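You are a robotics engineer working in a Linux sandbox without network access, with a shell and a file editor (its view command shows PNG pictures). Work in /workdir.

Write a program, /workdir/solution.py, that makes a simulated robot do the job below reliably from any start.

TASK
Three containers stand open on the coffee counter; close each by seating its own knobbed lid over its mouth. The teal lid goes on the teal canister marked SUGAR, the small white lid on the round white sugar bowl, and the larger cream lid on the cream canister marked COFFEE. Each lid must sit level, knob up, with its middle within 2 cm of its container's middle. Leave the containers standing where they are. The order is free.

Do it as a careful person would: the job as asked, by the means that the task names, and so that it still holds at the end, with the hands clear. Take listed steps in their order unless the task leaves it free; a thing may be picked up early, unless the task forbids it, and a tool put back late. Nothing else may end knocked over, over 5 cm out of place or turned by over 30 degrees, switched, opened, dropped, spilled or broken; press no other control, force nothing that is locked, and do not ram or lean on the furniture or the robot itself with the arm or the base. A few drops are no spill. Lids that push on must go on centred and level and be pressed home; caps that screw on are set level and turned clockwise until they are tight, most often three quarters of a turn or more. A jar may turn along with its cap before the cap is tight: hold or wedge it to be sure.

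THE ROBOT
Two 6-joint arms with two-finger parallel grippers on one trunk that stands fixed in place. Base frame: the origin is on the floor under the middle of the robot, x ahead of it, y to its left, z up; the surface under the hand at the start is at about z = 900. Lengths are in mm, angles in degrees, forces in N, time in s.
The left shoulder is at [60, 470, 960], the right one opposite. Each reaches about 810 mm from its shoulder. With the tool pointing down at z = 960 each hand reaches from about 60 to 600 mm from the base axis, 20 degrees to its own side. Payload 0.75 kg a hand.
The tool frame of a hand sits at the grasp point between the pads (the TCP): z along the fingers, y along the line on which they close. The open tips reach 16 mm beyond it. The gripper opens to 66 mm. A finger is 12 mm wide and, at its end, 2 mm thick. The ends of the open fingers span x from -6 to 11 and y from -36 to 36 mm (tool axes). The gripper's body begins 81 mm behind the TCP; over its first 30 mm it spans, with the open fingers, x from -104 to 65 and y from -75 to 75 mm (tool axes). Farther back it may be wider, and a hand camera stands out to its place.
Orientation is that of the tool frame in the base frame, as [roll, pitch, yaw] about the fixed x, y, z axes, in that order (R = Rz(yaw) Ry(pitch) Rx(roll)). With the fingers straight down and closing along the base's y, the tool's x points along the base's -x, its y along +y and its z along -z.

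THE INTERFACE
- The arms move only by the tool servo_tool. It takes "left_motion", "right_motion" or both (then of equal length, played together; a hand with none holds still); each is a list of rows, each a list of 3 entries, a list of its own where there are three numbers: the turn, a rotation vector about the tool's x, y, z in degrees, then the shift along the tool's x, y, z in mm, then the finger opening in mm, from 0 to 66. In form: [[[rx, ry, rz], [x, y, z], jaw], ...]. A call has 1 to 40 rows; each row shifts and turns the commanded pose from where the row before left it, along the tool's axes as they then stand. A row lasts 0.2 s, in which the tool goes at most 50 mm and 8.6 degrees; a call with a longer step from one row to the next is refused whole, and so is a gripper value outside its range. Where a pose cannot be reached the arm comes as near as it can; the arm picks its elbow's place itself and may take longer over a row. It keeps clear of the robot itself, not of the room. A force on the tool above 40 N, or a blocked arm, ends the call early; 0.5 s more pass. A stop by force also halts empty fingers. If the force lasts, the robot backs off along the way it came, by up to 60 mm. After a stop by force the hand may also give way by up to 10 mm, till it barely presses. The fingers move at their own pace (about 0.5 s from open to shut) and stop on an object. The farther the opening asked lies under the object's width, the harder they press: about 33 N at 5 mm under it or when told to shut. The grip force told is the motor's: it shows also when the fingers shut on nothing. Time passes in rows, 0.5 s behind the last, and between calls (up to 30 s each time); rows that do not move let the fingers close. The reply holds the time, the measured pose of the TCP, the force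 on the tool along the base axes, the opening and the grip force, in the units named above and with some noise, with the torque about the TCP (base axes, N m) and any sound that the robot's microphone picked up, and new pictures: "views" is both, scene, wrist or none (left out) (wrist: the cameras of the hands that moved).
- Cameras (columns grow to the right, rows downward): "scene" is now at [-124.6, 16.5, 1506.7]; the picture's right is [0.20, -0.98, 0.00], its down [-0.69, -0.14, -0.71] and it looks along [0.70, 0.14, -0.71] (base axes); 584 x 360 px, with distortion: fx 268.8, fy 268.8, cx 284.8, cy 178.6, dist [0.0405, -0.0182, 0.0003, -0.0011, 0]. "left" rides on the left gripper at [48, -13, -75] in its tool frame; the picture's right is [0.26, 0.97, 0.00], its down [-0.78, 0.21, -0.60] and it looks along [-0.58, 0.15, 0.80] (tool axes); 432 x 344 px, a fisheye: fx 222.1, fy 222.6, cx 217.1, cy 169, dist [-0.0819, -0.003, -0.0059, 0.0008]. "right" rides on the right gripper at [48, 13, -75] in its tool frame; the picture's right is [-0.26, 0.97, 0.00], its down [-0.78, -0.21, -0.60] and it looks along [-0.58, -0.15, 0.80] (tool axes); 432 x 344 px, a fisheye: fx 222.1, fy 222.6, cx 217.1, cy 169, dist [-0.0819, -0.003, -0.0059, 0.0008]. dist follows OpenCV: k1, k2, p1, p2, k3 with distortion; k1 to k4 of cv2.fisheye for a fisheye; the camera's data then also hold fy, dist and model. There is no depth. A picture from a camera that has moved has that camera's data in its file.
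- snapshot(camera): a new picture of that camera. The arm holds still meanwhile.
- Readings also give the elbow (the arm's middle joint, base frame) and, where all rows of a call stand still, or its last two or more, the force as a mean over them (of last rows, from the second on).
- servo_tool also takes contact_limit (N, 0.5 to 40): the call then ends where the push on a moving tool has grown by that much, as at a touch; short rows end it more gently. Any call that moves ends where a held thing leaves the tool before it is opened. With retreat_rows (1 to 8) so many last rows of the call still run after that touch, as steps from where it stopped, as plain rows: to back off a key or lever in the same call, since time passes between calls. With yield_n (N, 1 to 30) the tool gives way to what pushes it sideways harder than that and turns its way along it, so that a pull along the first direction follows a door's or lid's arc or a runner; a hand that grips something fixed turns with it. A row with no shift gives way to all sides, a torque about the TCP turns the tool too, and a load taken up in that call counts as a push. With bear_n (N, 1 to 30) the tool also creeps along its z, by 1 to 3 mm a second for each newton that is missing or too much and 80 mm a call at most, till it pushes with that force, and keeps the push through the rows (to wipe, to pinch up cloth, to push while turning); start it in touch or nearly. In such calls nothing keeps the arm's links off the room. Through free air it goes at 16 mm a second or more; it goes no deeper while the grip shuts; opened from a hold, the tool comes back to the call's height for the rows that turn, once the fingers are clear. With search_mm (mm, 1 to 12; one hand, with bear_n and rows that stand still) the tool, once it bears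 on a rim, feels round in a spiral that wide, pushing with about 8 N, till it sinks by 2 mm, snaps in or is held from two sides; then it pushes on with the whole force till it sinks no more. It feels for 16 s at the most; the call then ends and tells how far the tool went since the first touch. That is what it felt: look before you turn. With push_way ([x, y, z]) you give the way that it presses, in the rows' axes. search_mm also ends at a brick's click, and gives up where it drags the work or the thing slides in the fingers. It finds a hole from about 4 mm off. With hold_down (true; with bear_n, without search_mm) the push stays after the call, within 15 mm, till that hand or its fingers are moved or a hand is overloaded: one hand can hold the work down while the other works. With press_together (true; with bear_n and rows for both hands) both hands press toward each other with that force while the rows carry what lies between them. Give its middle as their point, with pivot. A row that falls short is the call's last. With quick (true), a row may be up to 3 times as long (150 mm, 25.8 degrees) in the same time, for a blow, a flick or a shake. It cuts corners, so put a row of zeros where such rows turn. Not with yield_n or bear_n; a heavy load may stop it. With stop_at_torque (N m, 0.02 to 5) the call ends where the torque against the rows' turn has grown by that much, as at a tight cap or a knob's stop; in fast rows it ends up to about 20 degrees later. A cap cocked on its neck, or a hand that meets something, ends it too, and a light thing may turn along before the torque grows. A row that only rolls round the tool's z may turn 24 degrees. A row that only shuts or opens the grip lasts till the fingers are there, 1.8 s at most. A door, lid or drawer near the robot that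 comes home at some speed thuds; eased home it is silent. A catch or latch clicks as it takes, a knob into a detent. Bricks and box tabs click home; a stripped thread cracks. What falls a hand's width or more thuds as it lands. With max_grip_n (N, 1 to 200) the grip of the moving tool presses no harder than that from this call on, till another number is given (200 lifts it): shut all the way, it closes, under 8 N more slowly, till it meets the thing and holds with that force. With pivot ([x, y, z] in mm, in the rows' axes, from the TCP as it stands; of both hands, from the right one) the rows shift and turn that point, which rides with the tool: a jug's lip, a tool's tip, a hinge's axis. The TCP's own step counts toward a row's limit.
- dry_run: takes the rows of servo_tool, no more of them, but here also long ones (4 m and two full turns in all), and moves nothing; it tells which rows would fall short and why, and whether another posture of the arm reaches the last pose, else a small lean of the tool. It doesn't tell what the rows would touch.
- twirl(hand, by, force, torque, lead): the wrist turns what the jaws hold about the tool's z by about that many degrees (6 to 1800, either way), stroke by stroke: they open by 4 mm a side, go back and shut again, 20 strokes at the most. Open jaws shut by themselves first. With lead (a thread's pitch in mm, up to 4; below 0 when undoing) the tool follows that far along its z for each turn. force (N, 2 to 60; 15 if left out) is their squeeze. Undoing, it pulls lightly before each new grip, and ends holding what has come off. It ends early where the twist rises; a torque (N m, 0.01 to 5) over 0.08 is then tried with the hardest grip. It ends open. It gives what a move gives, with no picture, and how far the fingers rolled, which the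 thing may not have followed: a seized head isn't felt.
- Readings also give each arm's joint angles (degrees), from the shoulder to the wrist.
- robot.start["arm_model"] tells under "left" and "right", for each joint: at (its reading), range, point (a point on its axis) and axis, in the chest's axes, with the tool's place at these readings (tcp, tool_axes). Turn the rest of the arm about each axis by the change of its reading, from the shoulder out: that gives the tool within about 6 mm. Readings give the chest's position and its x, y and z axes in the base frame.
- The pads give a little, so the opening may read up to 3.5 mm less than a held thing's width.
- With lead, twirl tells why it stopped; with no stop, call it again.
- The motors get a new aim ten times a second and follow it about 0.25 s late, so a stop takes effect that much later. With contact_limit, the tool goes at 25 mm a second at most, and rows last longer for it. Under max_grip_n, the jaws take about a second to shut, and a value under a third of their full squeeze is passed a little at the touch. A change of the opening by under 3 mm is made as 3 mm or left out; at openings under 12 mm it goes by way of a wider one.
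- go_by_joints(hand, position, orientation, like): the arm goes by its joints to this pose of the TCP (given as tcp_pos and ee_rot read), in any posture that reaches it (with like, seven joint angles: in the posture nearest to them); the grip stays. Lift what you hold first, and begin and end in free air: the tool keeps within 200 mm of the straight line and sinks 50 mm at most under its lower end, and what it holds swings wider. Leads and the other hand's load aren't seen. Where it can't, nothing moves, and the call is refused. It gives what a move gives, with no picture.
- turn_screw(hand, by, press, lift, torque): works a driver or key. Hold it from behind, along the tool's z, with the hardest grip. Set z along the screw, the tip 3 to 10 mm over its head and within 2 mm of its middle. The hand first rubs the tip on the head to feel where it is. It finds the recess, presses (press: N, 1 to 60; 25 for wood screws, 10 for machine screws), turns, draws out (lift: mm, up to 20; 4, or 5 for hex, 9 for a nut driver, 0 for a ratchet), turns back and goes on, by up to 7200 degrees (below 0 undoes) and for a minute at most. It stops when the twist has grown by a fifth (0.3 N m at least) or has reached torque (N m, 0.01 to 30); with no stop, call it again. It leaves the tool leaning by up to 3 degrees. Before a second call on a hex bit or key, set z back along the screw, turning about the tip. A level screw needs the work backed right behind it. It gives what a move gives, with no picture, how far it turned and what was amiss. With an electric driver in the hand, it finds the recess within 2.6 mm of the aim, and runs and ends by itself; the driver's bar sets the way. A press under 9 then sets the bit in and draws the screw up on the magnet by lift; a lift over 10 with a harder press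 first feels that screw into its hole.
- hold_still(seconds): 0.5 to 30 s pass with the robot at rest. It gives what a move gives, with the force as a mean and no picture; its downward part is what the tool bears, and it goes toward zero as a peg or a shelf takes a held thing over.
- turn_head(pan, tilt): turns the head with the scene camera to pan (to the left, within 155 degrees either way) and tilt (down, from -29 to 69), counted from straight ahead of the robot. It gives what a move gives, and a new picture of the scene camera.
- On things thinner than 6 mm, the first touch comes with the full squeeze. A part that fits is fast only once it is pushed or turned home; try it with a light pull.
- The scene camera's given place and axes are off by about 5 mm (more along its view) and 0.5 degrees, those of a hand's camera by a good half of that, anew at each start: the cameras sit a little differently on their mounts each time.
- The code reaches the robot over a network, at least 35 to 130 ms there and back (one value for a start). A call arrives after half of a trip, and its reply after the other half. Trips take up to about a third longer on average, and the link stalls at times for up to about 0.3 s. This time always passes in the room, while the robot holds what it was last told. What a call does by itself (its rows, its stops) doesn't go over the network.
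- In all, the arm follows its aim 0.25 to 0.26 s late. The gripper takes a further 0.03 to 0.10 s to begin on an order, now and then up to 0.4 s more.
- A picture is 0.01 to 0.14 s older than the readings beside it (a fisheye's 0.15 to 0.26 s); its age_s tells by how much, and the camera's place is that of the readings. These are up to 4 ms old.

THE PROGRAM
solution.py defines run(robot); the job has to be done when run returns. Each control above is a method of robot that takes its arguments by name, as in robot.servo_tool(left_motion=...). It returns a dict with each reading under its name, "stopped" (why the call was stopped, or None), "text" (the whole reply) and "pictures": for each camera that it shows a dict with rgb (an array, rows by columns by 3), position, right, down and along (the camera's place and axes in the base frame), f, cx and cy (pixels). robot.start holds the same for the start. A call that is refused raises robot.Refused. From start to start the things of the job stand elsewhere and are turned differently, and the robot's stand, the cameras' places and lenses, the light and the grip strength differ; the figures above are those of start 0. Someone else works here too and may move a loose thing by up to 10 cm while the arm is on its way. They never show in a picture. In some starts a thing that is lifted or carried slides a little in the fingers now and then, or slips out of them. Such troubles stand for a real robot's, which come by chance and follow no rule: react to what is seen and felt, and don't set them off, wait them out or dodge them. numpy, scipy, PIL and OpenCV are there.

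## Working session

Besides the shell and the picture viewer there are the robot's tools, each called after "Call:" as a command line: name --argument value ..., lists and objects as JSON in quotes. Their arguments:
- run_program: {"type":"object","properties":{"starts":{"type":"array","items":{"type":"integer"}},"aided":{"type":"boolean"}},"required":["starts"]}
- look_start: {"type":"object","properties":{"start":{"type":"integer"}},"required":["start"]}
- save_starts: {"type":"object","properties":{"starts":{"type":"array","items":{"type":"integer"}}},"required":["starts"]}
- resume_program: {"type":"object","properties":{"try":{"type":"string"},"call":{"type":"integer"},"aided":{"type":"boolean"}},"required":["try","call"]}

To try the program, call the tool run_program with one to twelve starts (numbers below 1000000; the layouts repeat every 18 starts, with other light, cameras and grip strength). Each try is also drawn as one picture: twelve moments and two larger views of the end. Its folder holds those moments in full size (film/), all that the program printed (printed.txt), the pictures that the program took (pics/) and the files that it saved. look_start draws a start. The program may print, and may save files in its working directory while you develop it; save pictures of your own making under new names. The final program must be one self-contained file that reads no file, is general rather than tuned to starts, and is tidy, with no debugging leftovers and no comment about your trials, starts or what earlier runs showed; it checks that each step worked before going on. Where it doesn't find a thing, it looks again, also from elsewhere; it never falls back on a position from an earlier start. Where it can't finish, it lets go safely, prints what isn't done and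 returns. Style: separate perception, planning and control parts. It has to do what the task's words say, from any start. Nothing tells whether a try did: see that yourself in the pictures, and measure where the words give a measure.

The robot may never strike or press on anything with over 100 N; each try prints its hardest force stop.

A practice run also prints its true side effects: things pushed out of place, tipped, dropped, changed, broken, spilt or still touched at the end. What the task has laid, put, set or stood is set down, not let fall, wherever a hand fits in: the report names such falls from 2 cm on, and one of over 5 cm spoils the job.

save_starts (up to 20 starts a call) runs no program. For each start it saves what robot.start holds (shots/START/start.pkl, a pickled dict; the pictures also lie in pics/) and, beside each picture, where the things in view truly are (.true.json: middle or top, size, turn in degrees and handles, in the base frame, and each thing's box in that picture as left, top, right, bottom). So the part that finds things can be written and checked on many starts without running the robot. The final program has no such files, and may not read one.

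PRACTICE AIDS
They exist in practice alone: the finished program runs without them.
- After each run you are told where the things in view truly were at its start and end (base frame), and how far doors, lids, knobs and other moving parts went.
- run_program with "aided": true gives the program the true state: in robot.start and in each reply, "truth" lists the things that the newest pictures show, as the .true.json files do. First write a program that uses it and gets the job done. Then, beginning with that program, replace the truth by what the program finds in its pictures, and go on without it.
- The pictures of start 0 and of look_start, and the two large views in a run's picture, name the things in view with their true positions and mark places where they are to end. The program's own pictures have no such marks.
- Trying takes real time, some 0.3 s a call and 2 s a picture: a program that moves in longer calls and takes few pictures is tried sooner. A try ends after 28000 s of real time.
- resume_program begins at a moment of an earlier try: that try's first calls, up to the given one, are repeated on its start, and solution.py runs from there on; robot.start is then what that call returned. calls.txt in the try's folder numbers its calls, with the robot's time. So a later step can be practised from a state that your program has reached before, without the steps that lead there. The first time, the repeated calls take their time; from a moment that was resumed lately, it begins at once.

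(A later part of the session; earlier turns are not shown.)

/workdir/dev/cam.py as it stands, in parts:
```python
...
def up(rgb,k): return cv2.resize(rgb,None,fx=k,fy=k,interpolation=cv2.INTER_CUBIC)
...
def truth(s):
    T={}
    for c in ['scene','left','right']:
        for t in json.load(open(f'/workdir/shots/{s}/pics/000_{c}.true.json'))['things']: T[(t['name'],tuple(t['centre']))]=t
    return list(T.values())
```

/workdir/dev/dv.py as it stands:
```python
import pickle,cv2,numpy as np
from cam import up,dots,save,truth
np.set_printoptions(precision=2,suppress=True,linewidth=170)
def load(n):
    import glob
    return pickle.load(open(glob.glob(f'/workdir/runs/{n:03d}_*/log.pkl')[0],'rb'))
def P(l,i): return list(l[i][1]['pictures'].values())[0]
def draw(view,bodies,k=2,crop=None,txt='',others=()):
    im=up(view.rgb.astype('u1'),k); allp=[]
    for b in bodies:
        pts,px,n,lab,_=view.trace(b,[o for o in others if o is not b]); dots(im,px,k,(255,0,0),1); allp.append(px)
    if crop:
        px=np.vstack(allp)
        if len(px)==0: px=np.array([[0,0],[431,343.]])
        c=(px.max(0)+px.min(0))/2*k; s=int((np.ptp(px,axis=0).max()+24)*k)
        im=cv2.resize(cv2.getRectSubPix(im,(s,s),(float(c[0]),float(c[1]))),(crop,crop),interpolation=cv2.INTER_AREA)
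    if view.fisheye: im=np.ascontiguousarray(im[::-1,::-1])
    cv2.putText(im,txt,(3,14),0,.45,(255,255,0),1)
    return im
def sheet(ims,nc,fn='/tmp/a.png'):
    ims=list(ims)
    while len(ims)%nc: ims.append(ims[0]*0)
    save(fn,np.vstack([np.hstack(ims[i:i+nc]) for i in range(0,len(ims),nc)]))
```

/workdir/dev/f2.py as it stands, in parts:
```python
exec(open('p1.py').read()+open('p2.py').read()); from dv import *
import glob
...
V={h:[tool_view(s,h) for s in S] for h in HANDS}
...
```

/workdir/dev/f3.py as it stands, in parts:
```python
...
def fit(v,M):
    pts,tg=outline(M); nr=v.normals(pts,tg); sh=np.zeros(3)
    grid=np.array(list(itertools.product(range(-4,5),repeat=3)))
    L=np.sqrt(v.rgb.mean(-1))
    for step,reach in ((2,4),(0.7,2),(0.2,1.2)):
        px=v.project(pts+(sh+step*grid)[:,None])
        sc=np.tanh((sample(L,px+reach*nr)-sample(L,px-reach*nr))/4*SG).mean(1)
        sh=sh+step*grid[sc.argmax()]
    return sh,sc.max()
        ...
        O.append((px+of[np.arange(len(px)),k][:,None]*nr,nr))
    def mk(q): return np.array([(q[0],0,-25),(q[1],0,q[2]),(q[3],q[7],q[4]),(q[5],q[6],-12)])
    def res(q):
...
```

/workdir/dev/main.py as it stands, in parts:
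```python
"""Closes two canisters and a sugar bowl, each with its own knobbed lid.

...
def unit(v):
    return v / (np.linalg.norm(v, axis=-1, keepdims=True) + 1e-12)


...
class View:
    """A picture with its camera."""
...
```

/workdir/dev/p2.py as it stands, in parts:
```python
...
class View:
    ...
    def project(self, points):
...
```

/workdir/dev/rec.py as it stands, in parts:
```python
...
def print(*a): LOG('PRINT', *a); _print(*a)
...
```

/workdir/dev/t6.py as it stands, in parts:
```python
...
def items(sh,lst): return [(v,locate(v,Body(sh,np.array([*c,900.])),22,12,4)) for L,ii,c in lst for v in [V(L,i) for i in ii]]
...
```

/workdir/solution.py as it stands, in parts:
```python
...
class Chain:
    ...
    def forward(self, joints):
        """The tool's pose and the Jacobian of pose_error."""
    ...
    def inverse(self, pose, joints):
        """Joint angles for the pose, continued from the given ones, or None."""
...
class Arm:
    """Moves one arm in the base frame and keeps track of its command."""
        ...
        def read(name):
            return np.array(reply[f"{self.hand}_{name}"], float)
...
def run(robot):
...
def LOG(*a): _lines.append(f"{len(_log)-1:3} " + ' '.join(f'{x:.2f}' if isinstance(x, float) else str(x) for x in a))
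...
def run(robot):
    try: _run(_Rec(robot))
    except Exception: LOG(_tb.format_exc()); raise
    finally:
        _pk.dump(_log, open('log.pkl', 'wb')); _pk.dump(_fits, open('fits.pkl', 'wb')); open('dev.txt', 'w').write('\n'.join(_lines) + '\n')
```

View /tmp/a.png

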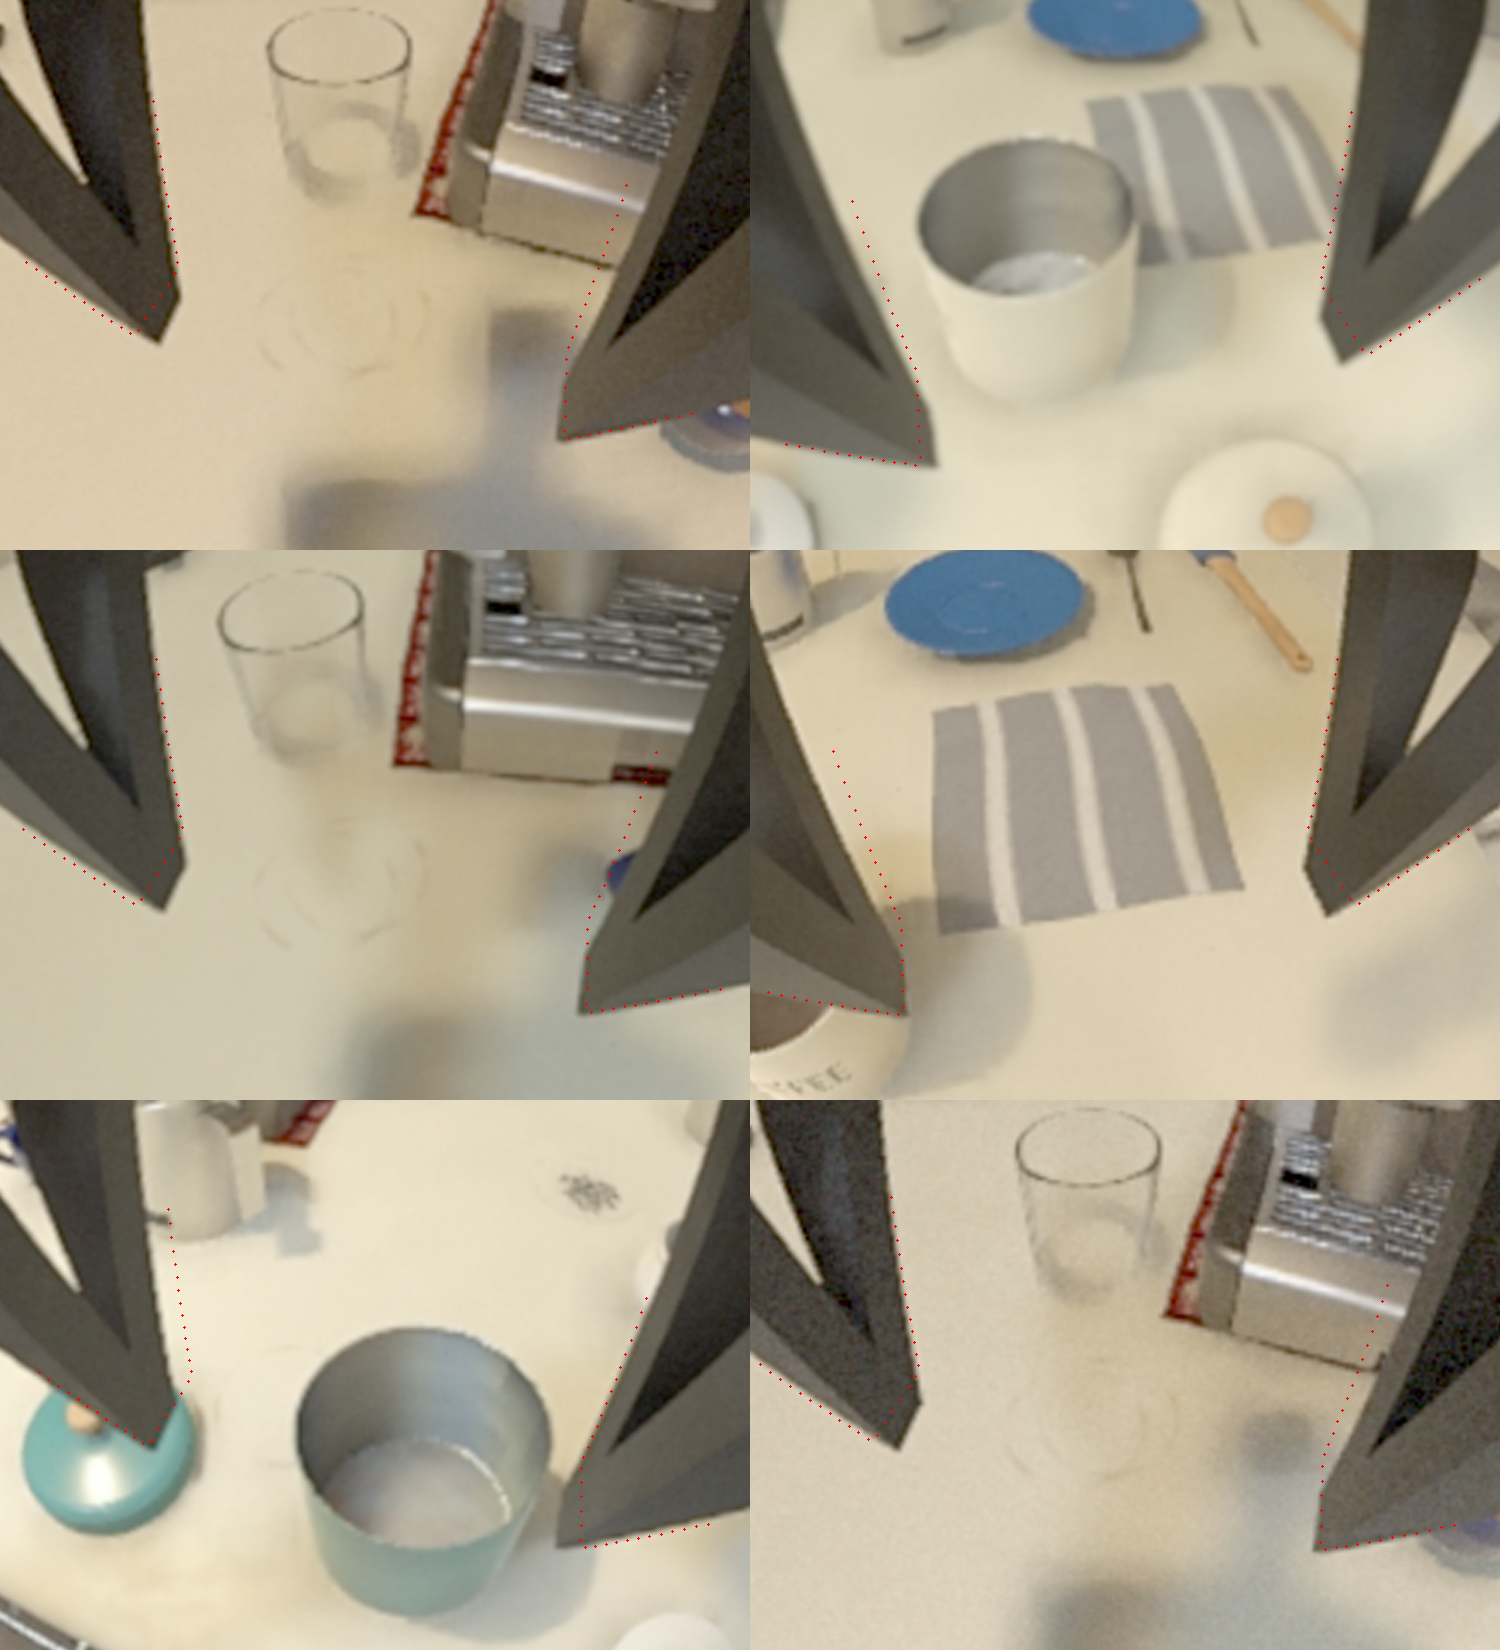

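```bash
cd /workdir/dev && cat > f4.py <<'E'
from f2 import *
def px(x,y): return np.array([(432*4-1-(x-1000+380)+.5)/4-.5,(344*4-1-(y+250)+.5)/4-.5])
for h,o in (('left',[[(1213,250),(1248,475),(1222,540),(1000,405)],[(1880,330),(1762,592),(1752,666),(2000,608)]]),
            ('right',[[(1060,420),(1183,660),(1190,732),(1000,708)],[(1785,250),(1741,522),(1771,586),(2000,438)]])):
    v=V[h][0]
    def res(q):
        M=np.array([(q[0],0,-25),(q[1],0,q[2]),(11,0,16),(q[3],q[4],-12)])+[0,33,0]; r=[]
        for s,oo in zip((1,-1),o):
            Q=M*[1,s,1]+q[5:8]
            r+=[*(v.project(Q[1])-px(*oo[1])),*(v.project(Q[2])-px(*oo[2]))]
            for a,b,p in ((1,0,oo[0]),(2,3,oo[3])):
                L=v.project(Q[a]+np.linspace(0,2,2000)[:,None]*(Q[b]-Q[a])); k=min(np.linalg.norm(L-px(*p),axis=1).argmin(),1998); t=unit(L[k+1]-L[k]); d=L[k]-px(*p); r.append(t[0]*d[1]-t[1]*d[0])
        return r
    r=least_squares(res,[-10,-1,16,11,20,0,0,0],diff_step=1e-3); print(h,r.x,r.fun)
E
python3 f4.py
```

```text
left [-4.87  1.49 15.04 20.12  4.06 -5.94 -2.05  2.07] [-0.45 -0.46 -0.26 -0.48 -0.84  0.   -0.83  0.21 -0.73  0.22 -1.16 -0.  ]
right [-7.12  2.12 16.31 12.4  29.54  2.87  1.71 -3.95] [ 1.28  0.64  0.82  0.37  1.56 -0.    0.29 -1.13  0.25 -0.68  0.92  0.  ]
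```

```bash
cd /workdir/dev && sed -i 's/^M=np.array.*/M=np.array([(-7.5,0,-25),(0,0,16),(9.5,0,16),(11,29,-12)],float)/; s/range(-4,5)/range(-5,6)/' f3.py && time python3 f3.py
```

```text
SG -1.0
[[-8.5179310585827, 0.0, -25.0], [-0.5527157677675083, 0.0, 16.328973019572093], [11.25265264459071, -1.148981406179588, 13.785609411702161], [11.29167562049257, 27.499459898624213, -12.0]] 0.44503338216299493 0.47950983
[[-8.899112110235281, 0.0, -25.0], [-0.6390373741031645, 0.0, 18.493392874383506], [12.122924621280498, -2.5671774583430365, 13.042019399033627], [14.68577311787649, 16.903241312879846, -12.0]] 0.46538312464845966 0.46199203
[[-9.438930092626949, 0.0, -25.0], [-1.2425516383833273, 0.0, 19.111498804694563], [11.48703427575081, -2.026430320210574, 15.079491181840147], [16.88208077676031, 9.891125126799883, -12.0]] 0.40133901842748443 0.5302421
[[-9.896490882782699, 0.0, -25.0], [-1.475173416416543, 0.0, 20.086106731001575], [11.98730170214119, -2.6988769510016404, 14.898507769135936], [16.082782869300587, 13.484290755227425, -12.0]] 0.3884239234319382 0.5078097
[[ 0.4  -1.65 -3.45]
 [-0.05 -0.02 -3.7 ]] [[2.08 1.81 2.63]
 [2.27 1.7  2.17]] [[5.27 7.59 8.78]
 [4.61 5.03 8.31]]
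[0.08 0.09 0.2 ] [-0.01  0.    0.05] [0.21 0.22 0.6 ]
real	0m18.011s
user	0m21.427s
sys	0m0.782s
```

View /tmp/a.png

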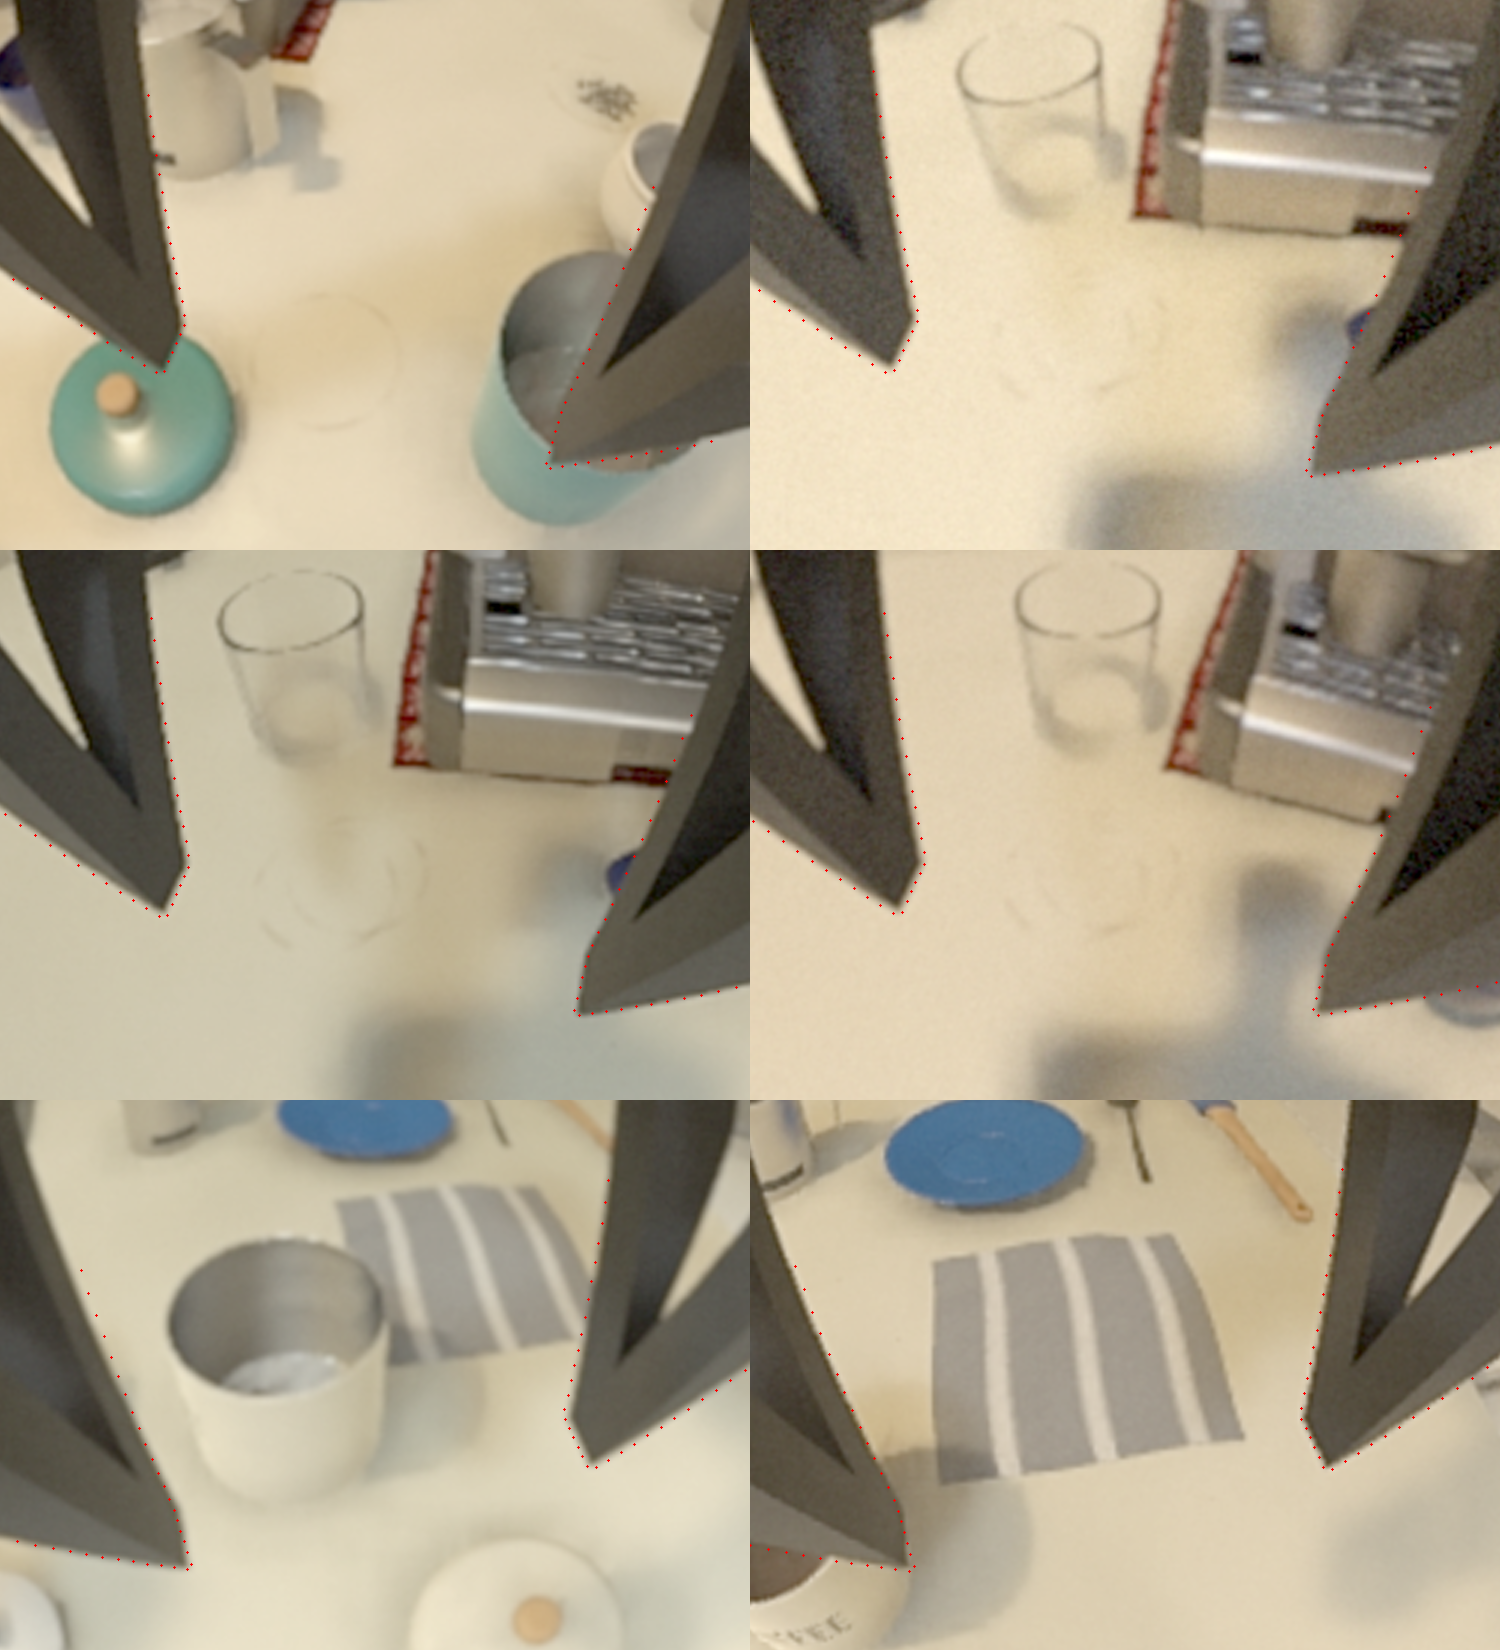

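```bash
cd /workdir/dev && sed -i "s/^exec(open('p1.py').read()+open('p2.py').read())/exec(open('p1.py').read()+open('p2.py').read().replace('bloom = 1.2','bloom = 0.0'))/" f2.py && sed -i 's/(q\[1\],0,q\[2\]),(q\[3\],q\[7\],q\[4\])/(q[1],0,16),(q[3],q[7],16)/' f3.py && time python3 f3.py
```

```text
SG -1.0
[[-9.202039661216324, 0.0, -25.0], [-1.2781411465840045, 0.0, 16.0], [9.341209218086156, -0.6967619603539995, 16.0], [16.125816715659678, 7.858190014316596, -12.0]] 0.31049025305437117 0.47950983
[[-9.18616634000751, 0.0, -25.0], [-1.3495504993901204, 0.0, 16.0], [9.577709301696366, -0.8671726306764973, 16.0], [14.947235222409272, 12.329554524953334, -12.0]] 0.2932326200656905 0.5085386
[[-9.198947742779644, 0.0, -25.0], [-1.3634014969169552, 0.0, 16.0], [9.626728998328305, -0.9209959732130408, 16.0], [14.748667282775612, 12.978162909459526, -12.0]] 0.29699841116005626 0.5179515
[[-9.18636883063838, 0.0, -25.0], [-1.3724529723525258, 0.0, 16.0], [9.647415844624, -0.9443501763354613, 16.0], [14.788141870676471, 12.8683437597818, -12.0]] 0.3013238127139919 0.51766944
[[ 0.6  -1.57 -0.39]
 [ 0.2  -0.09 -0.68]] [[2.11 1.83 2.62]
 [2.29 1.72 2.14]] [[5.18 7.54 5.89]
 [4.78 5.05 5.06]]
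[0.08 0.09 0.26] [-0.03  0.    0.23] [0.21 0.25 0.99]
real	0m20.051s
user	0m24.397s
sys	0m0.751s
```

```bash
cd /workdir/dev && python3 - <<'E'
from dv import *
l=load(6)
ims=[]
for i in (28,66,128):
    im=np.ascontiguousarray(up(P(l,i)['rgb'],1.5)[::-1,::-1]); ims.append(im)
for i in (29,67,129):
    ims.append(up(P(l,i)['rgb'][80:252,190:406],3))
sheet(ims,3)
E
```

```text
(no output)
```

View /tmp/a.png

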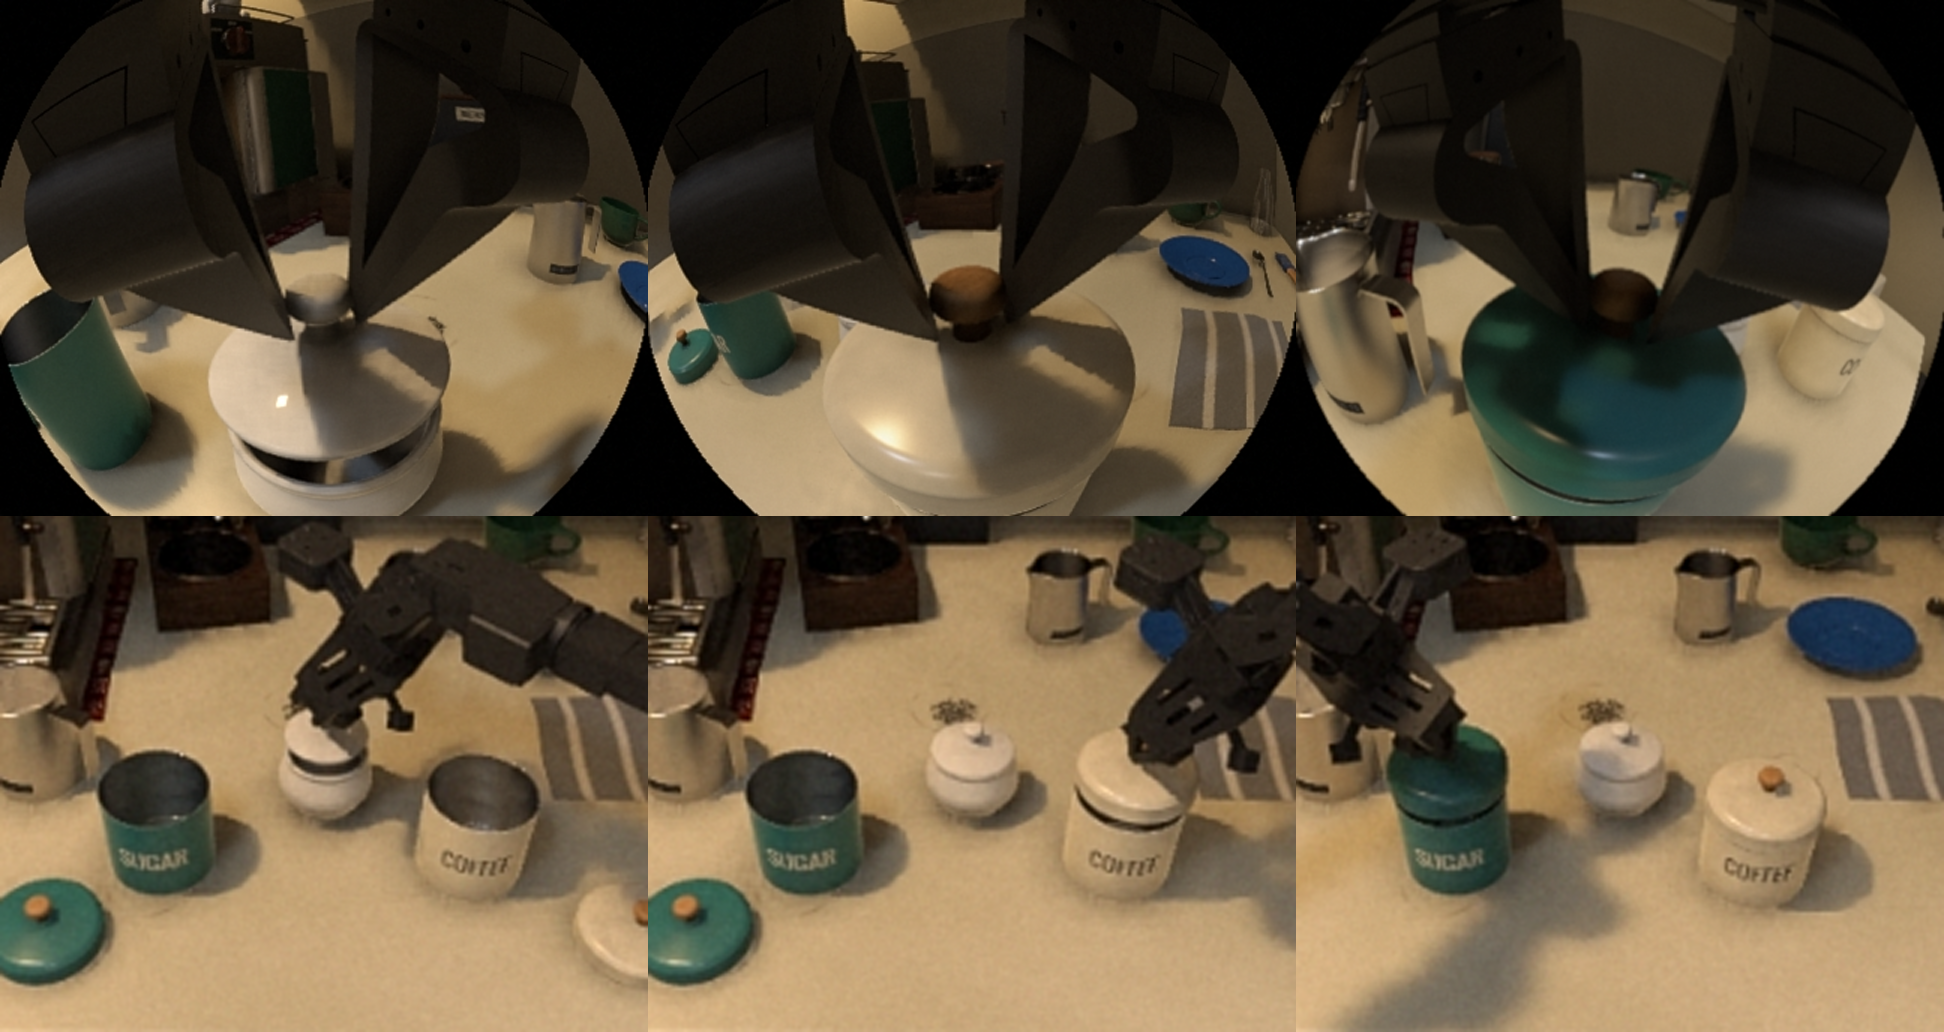

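```bash
cd /workdir/dev && python3 - <<'E'
from main import *; from dv import *
ims=[]
for s in range(18):
    T=truth(s); im=np.full((400,600,3),255,'u1')
    f=lambda x,y:(int(300-y/2),int(420-x/2))
    for t in T:
        c=t['centre']; 
        if 'size' not in t or c[2]>1300 or c[2]<880: continue
        col=(255,0,0) if t['name'] in('canister','sugar bowl') else (0,150,0) if 'lid' in t['name'] else (0,0,0)
        if col!=(0,0,0): cv2.circle(im,f(*c[:2]),int(t['size'][0]/4),col,2); continue
        a=np.radians(t.get('yaw',0)); R=np.array([[np.cos(a),-np.sin(a)],[np.sin(a),np.cos(a)]])
        q=np.array([[1,1],[1,-1],[-1,-1],[-1,1]])*np.array(t['size'][:2])/2@R.T+c[:2]
        cv2.polylines(im,[np.array([f(*p) for p in q])],True,col,1); cv2.putText(im,f"{t['name'][:8]} {t['size'][2]:.0f}",(f(*c[:2])[0]-25,f(*c[:2])[1]),0,.36,(0,0,255),1)
    for y in(470,-470): cv2.circle(im,f(60,y),5,(0,0,0),-1)
    cv2.putText(im,str(s),(290,385),0,.8,(0,0,0),2); im[-1]=0; im[:,-1]=0; ims.append(cv2.resize(im,(495,330),interpolation=cv2.INTER_AREA))
sheet(ims,4)
E
```

```text
(no output)
```

View /tmp/a.png

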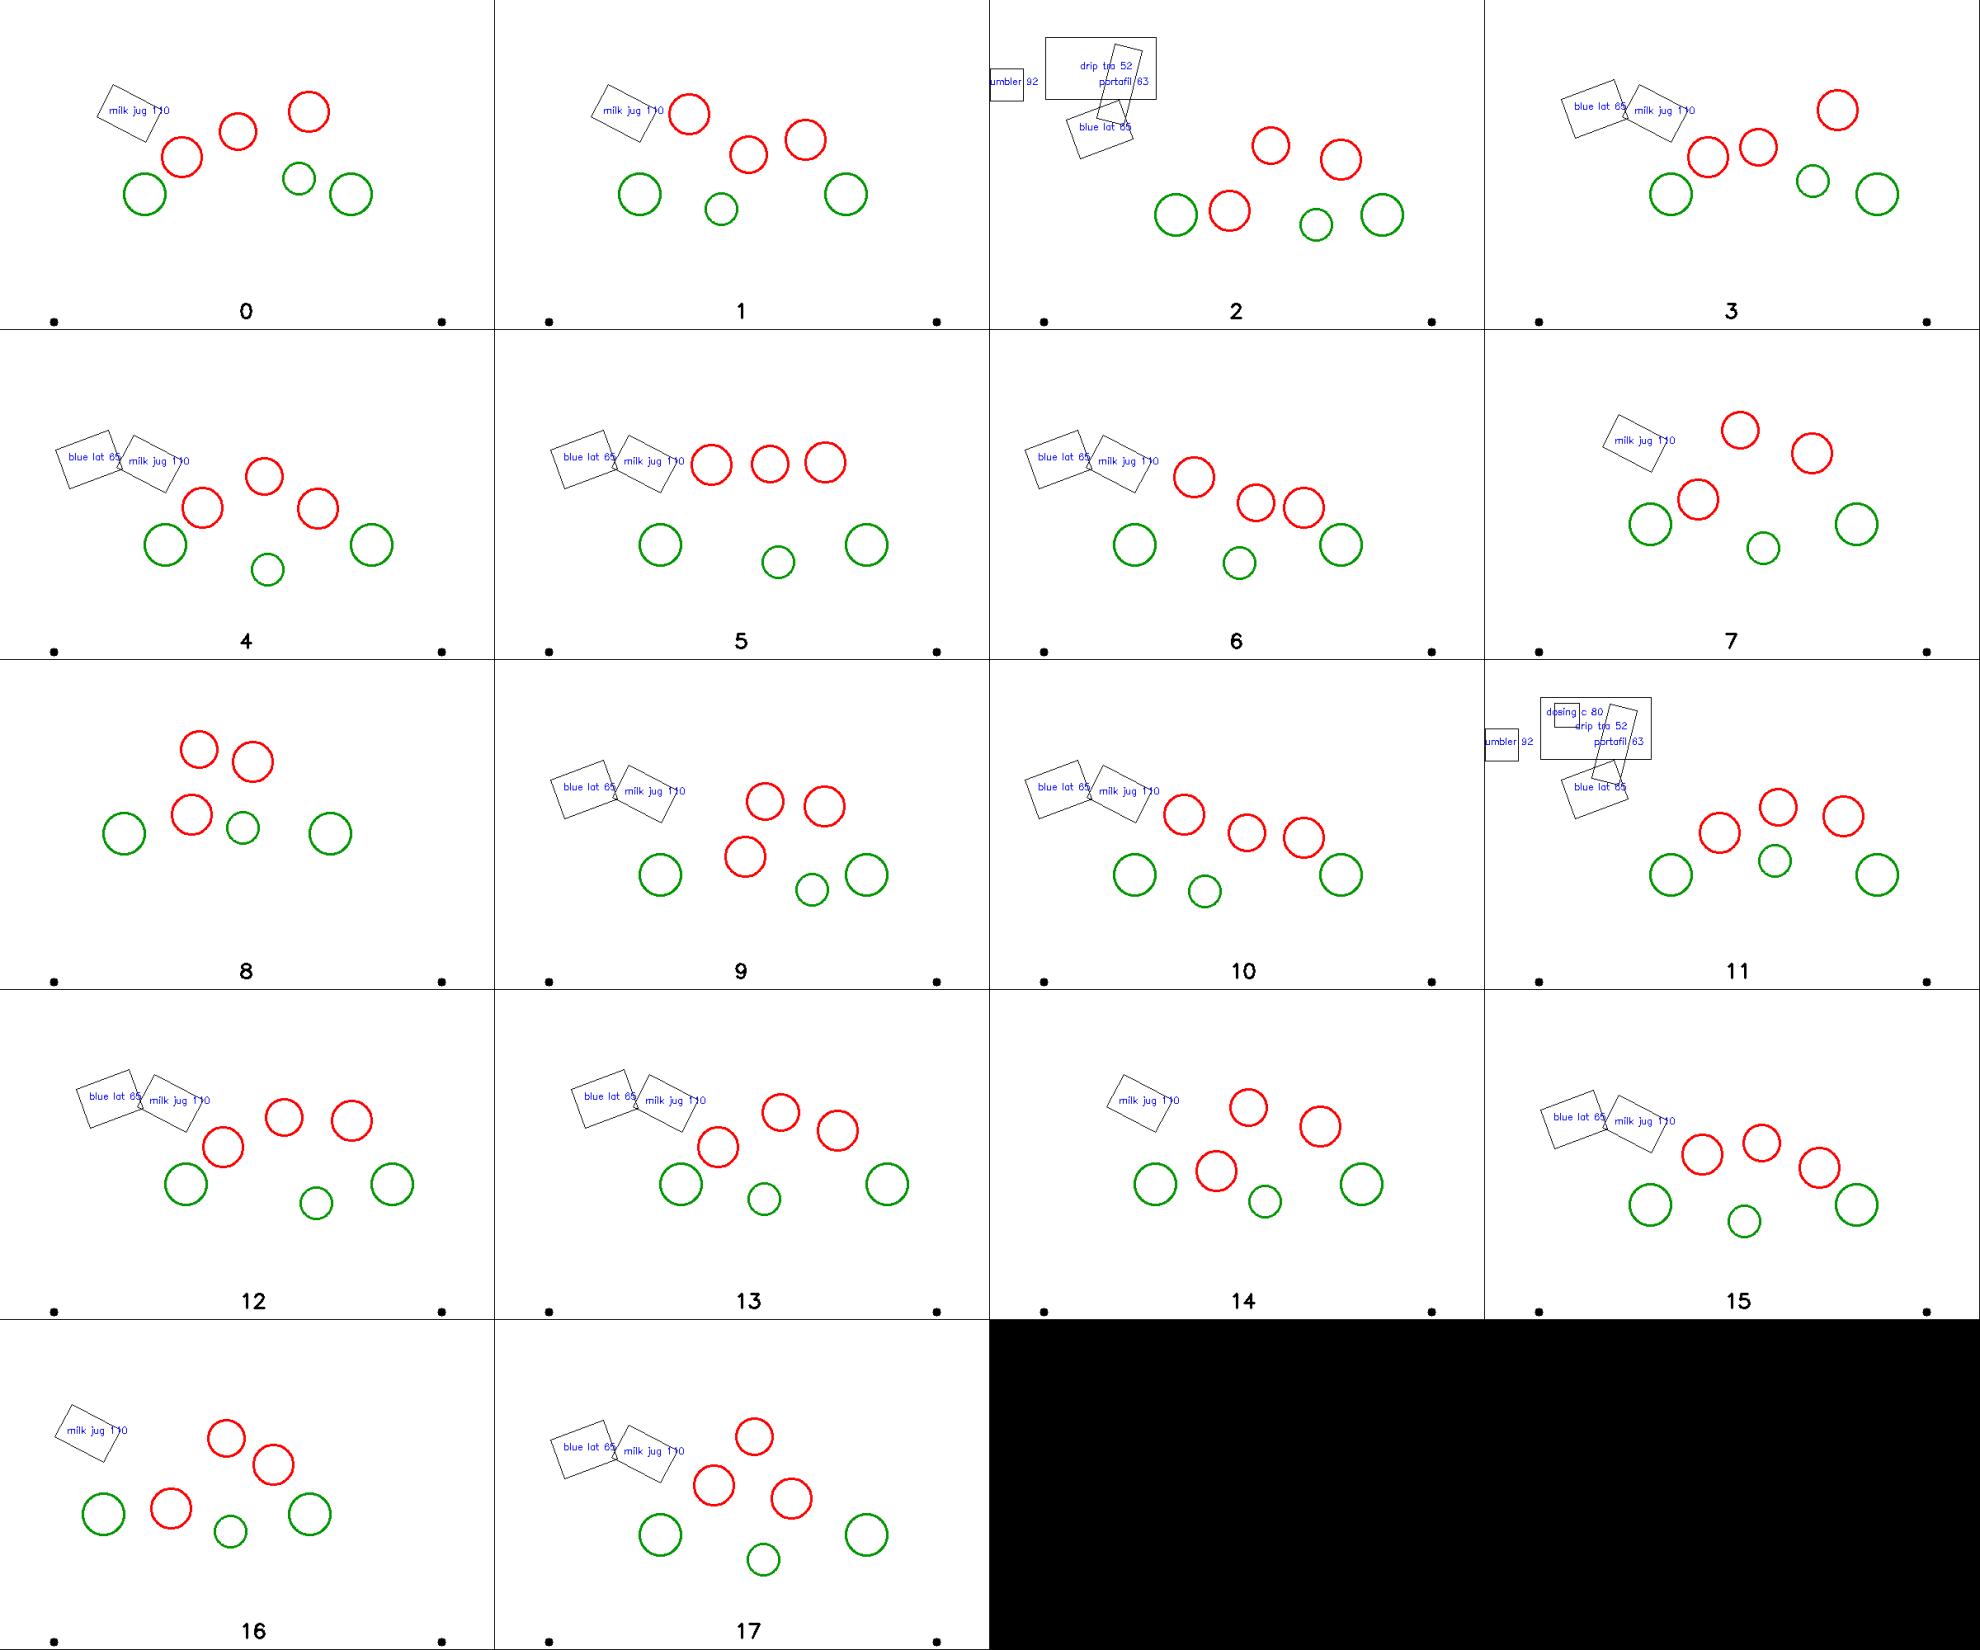

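```bash
cd /workdir && head -c 1500 runs/006_start4/calls.txt; echo; sed -n 36,42p runs/006_start4/calls.txt | cut -c1-400; cat runs/006_start4/printed.txt | head -20
```

```text
1 4.6 s servo_tool
2 8.0 s servo_tool
3 9.2 s turn_head
4 15.5 s servo_tool
5 15.6 s snapshot
6 19.8 s servo_tool
7 21.4 s servo_tool
8 22.4 s servo_tool
9 22.5 s snapshot
10 25.0 s servo_tool
11 26.2 s servo_tool
12 26.4 s snapshot
13 28.1 s servo_tool
14 31.7 s servo_tool
15 31.8 s snapshot
16 35.7 s servo_tool
17 36.5 s servo_tool
18 36.6 s snapshot
19 38.8 s servo_tool
20 40.0 s servo_tool
21 40.8 s servo_tool
22 40.9 s snapshot
23 42.2 s servo_tool
24 43.6 s servo_tool
25 43.7 s snapshot
26 48.1 s servo_tool
27 48.9 s servo_tool
28 49.0 s snapshot
29 49.2 s snapshot
30 50.4 s servo_tool
31 51.5 s servo_tool
32 52.9 s servo_tool
33 53.7 s servo_tool
34 55.5 s servo_tool
35 56.8 s servo_tool
36 57.8 s servo_tool
37 58.8 s servo_tool
38 59.8 s servo_tool
39 61.2 s servo_tool
40 62.5 s servo_tool
41 62.6 s snapshot
42 63.5 s servo_tool
43 64.9 s servo_tool
44 66.5 s servo_tool
45 66.7 s snapshot
46 71.9 s servo_tool
47 75.6 s servo_tool
48 75.7 s snapshot
49 79.8 s servo_tool
50 80.0 s snapshot
51 82.1 s servo_tool
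52 82.2 s snapshot
53 83.9 s servo_tool
54 86.8 s servo_tool
55 86.9 s snapshot
56 90.8 s servo_tool
57 90.9 s snapshot
58 93.3 s servo_tool
59 93.4 s snapshot
60 94.9 s servo_tool
61 96.5 s servo_tool
62 96.6 s snapshot
63 100.6 s servo_tool
64 102.0 s servo_tool
65 102.8 s servo_tool
66 103.0 s snapshot
67 103.2 s snapshot
68 104.4 s servo_tool
69 105.7 s servo_tool
70 106.7 s servo_tool
71 107.5 s servo_tool
72 108.5 s servo_tool
73 109.3 s servo_tool
74 111.0 
36 57.8 s servo_tool
37 58.8 s servo_tool
38 59.8 s servo_tool
39 61.2 s servo_tool
40 62.5 s servo_tool
41 62.6 s snapshot
42 63.5 s servo_tool
```

```bash
cd /workdir/dev && cat > k1.py <<'E'
from dv import *
src=open('../runs/006_start4/solution.py').read().split('# ---- development')[0]; exec(src); LOG=lambda *a:0
l=load(6)
class R:
    start=l[0][1]; Refused=KeyError; i=0
    def __getattr__(s,n):
        def f(**k): R.i+=1; assert l[R.i][0]==n; return l[R.i][1]
        return f
D=[]; op=Arm.play
def play(s,poses):
    op(s,poses); J=s.chain.forward(s.joints)[1]; r=l[R.i][1]
    tau=J.T@np.r_[s.force,np.array(r[s.hand+'_torque'])*1000/200]/1000
    q0=s.chain.inverse(s.pose,s.joints); q1=s.chain.inverse(s.aim,s.joints)
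    D.append((s.hand=='left',*(q1-q0),*tau))
Arm.play=play; run(R()); D=np.array(D)
for h in (0,1):
    d=D[D[:,0]==h]
    for j in range(6):
        p=np.polyfit(d[:,1+j],-d[:,7+j],1); print(h,j,p.round(2),'res',np.std(np.polyval(p,d[:,1+j])+d[:,7+j]).round(3),'of',np.std(d[:,7+j]).round(3))
E
python3 k1.py
```

```text
0 0 [ 6.57 -0.04] res 0.416 of 0.417
0 1 [81.86  1.17] res 2.388 of 2.782
0 2 [331.77  -0.18] res 2.678 of 3.823
0 3 [10.69 -0.  ] res 0.117 of 0.136
0 4 [14.29  0.79] res 2.183 of 2.185
0 5 [-0.11  0.  ] res 0.047 of 0.047
1 0 [ 2.71 -0.02] res 0.452 of 0.452
1 1 [123.95   0.18] res 1.954 of 2.745
1 2 [413.87   1.04] res 1.938 of 3.926
1 3 [11.97  0.17] res 0.172 of 0.189
1 4 [73.59  0.36] res 1.767 of 1.835
1 5 [4.39 0.02] res 0.08 of 0.091
```

```bash
cd /workdir/dev && sed -i 's/    D.append((s.hand==.left.,\*(q1-q0),\*tau))/    D.append((s.hand=="left",*(q1-q0),*tau))\n    if R.i in (35,36,37,38,39,40,42,43,76,77,78,79,80,82,83,136,137,138,139,140,142,143): print(R.i,np.degrees(q1-q0),-tau,s.force,r[s.hand+"_torque"])/' k1.py && python3 k1.py | head -22
```

```text
35 [-0.1  -1.07  0.52 -0.27 -0.4   0.06] [-0.17  1.38  3.34 -0.12  2.05  0.02] [8.3 8.6 4. ] [-0.25, 0.34, 0.07]
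36 [ 0.17 -1.18  1.1  -0.08 -1.08  0.08] [ 0.88  2.33  4.18  0.09  2.34 -0.06] [10.2  8.1  5.7] [-0.24, 0.43, 0.02]
37 [ 0.19 -1.21  0.85  0.12 -0.6   0.08] [-0.29  1.23  3.73 -0.02  2.34  0.07] [ 9.7 10.3  3.8] [-0.39, 0.29, 0.05]
38 [ 0.13 -0.73  0.62  0.09 -0.11 -0.19] [0.44 4.66 7.12 0.1  3.8  0.07] [14.  12.9  9.8] [-0.34, 0.32, 0.08]
39 [ 0.16  0.68  0.76 -0.11 -0.06 -0.29] [ 0.52  6.67  6.59 -0.01  2.61 -0.05] [ 8.   6.8 12.6] [-0.27, 0.4, 0.01]
40 [ 0.2   1.23  1.33 -0.22 -0.42 -0.36] [ 0.81  9.88  8.46 -0.04  3.09 -0.09] [ 7.1  5.2 17.3] [0.01, 0.25, 0.01]
42 [-0.01 -0.12  0.36 -0.06 -0.52  0.05] [ 0.22 -0.3  -3.67  0.24 -2.86  0.05] [-11.  -11.5  -1.6] [-0.09, -0.14, -0.04]
43 [-0.   -0.16  0.38 -0.   -0.2  -0.05] [ 0.1   3.11  3.48 -0.02  1.42 -0.02] [5.1 4.9 6.4] [-0.31, 0.33, 0.0]
76 [ 0.22  0.51  0.4  -0.14 -0.36 -0.05] [-0.43  2.49  2.29 -0.07  0.3   0.07] [0.  1.1 6.6] [-0.37, 0.29, 0.05]
77 [-0.12  0.39  0.72 -0.27 -0.94  0.16] [-0.62  2.45  2.6  -0.4   0.51 -0.12] [0.5 2.4 6.7] [-0.21, 0.43, -0.05]
78 [ 0.02  0.51  0.7  -0.35 -0.41  0.39] [-0.05  4.47  4.95  0.1   1.23  0.07] [ 3.   2.8 11.8] [-0.59, 0.35, -0.03]
79 [ 0.12  0.87  1.    0.   -0.03  0.26] [0.63 6.11 6.83 0.12 2.27 0.04] [ 5.1  2.4 14.4] [-0.06, 0.1, 0.06]
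80 [ 0.13  1.65  1.45  0.36  0.01 -0.24] [0.76 8.01 8.39 0.14 2.55 0.03] [ 5.   2.  18.8] [-0.15, 0.18, 0.04]
82 [ 0.01  0.01  0.07  0.06 -0.19 -0.05] [-0.11 -0.6  -2.24 -0.05 -0.81 -0.03] [-4.9 -3.8 -3.5] [0.42, -0.44, -0.03]
83 [ 0.06 -0.    0.18  0.16 -0.29 -0.24] [ 0.86  0.6  -0.03  0.16 -0.19 -0.05] [-0.2 -2.7  1. ] [0.11, 0.06, 0.01]
136 [ 0.23  1.    0.25 -0.5  -0.35  0.1 ] [ 0.45  3.    2.98  0.08  0.73 -0.02] [ 2.5 -1.2  7.2] [0.24, 0.33, -0.02]
137 [ 0.28  0.82  0.43 -0.45 -0.54 -0.13] [ 0.26  2.85  2.87  0.12  0.71 -0.  ] [ 2.2 -1.6  6.9] [0.33, 0.25, 0.03]
138 [ 0.27  0.83  0.67 -0.44 -0.46 -0.08] [0.16 4.46 4.77 0.05 1.48 0.01] [ 3.7 -3.3 10.3] [0.26, 0.26, -0.02]
139 [ 0.22  1.27  0.66 -0.57  0.22  0.08] [-0.52  6.93  8.86 -0.2   3.38 -0.04] [  8.1 -10.   16.3] [0.31, 0.3, 0.04]
140 [ 0.08  1.97  1.01 -0.48  0.43 -0.19] [ 0.55  9.88 10.97 -0.09  3.88 -0.17] [ 9.  -7.9 21.9] [0.08, 0.4, 0.06]
142 [-0.02  0.06 -0.09  0.02  0.1  -0.11] [ 0.19 -0.59 -1.07  0.27 -0.22  0.1 ] [-1.5  2.1 -2.4] [-0.18, -0.47, 0.0]
143 [-0.28  0.12  0.13 -0.14 -0.28 -0.16] [-0.45 -0.16 -0.76 -0.04 -0.28  0.09] [-2.3  1.3 -1.2] [-0.16, -0.24, -0.07]
```

```bash
cd /workdir/dev && python3 - <<'E'
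from main import *; from dv import *
l=load(6); print({k:v for k,v in l[78][1].items() if k not in l[77][1]})
import glob
ims=[]
for s in (0,1,5,10,12,14,16,17):
    v=View(pickle.load(open(f'../shots/{s}/start.pkl','rb'))['pictures']['scene']); t=[t for t in truth(s) if t['name'].startswith('milk')][0]
    if s<2: print(t)
v=View(P(l,3)); t=[t for t in truth(4) if t['name'].startswith('milk')][0]
c=v.project(np.array(t['centre'])); a=cv2.getRectSubPix(P(l,3)['rgb'],(90,90),(float(c[0]),float(c[1]))); ims.append(up(a,8))
for i in (88,):
    ims.append(cv2.resize(P(l,i)['rgb'][::-1,::-1][:,:344],(720,720)))
sheet(ims,2)
E
```

```text
{'heard': 'snap'}
{'name': 'milk jug', 'centre': [565.0, 286.0, 955.0], 'size': [133.0, 88.0, 110.0], 'yaw': -118.0, 'tilt': 0, 'foot_top_z': [900.0, 1010.0], 'handles': [[535.0, 230.0, 966.0]]}
{'name': 'milk jug', 'centre': [565.0, 287.0, 955.0], 'size': [133.0, 88.0, 110.0], 'yaw': -118.0, 'tilt': 0, 'foot_top_z': [900.0, 1010.0], 'handles': [[535.0, 230.0, 966.0]]}
```

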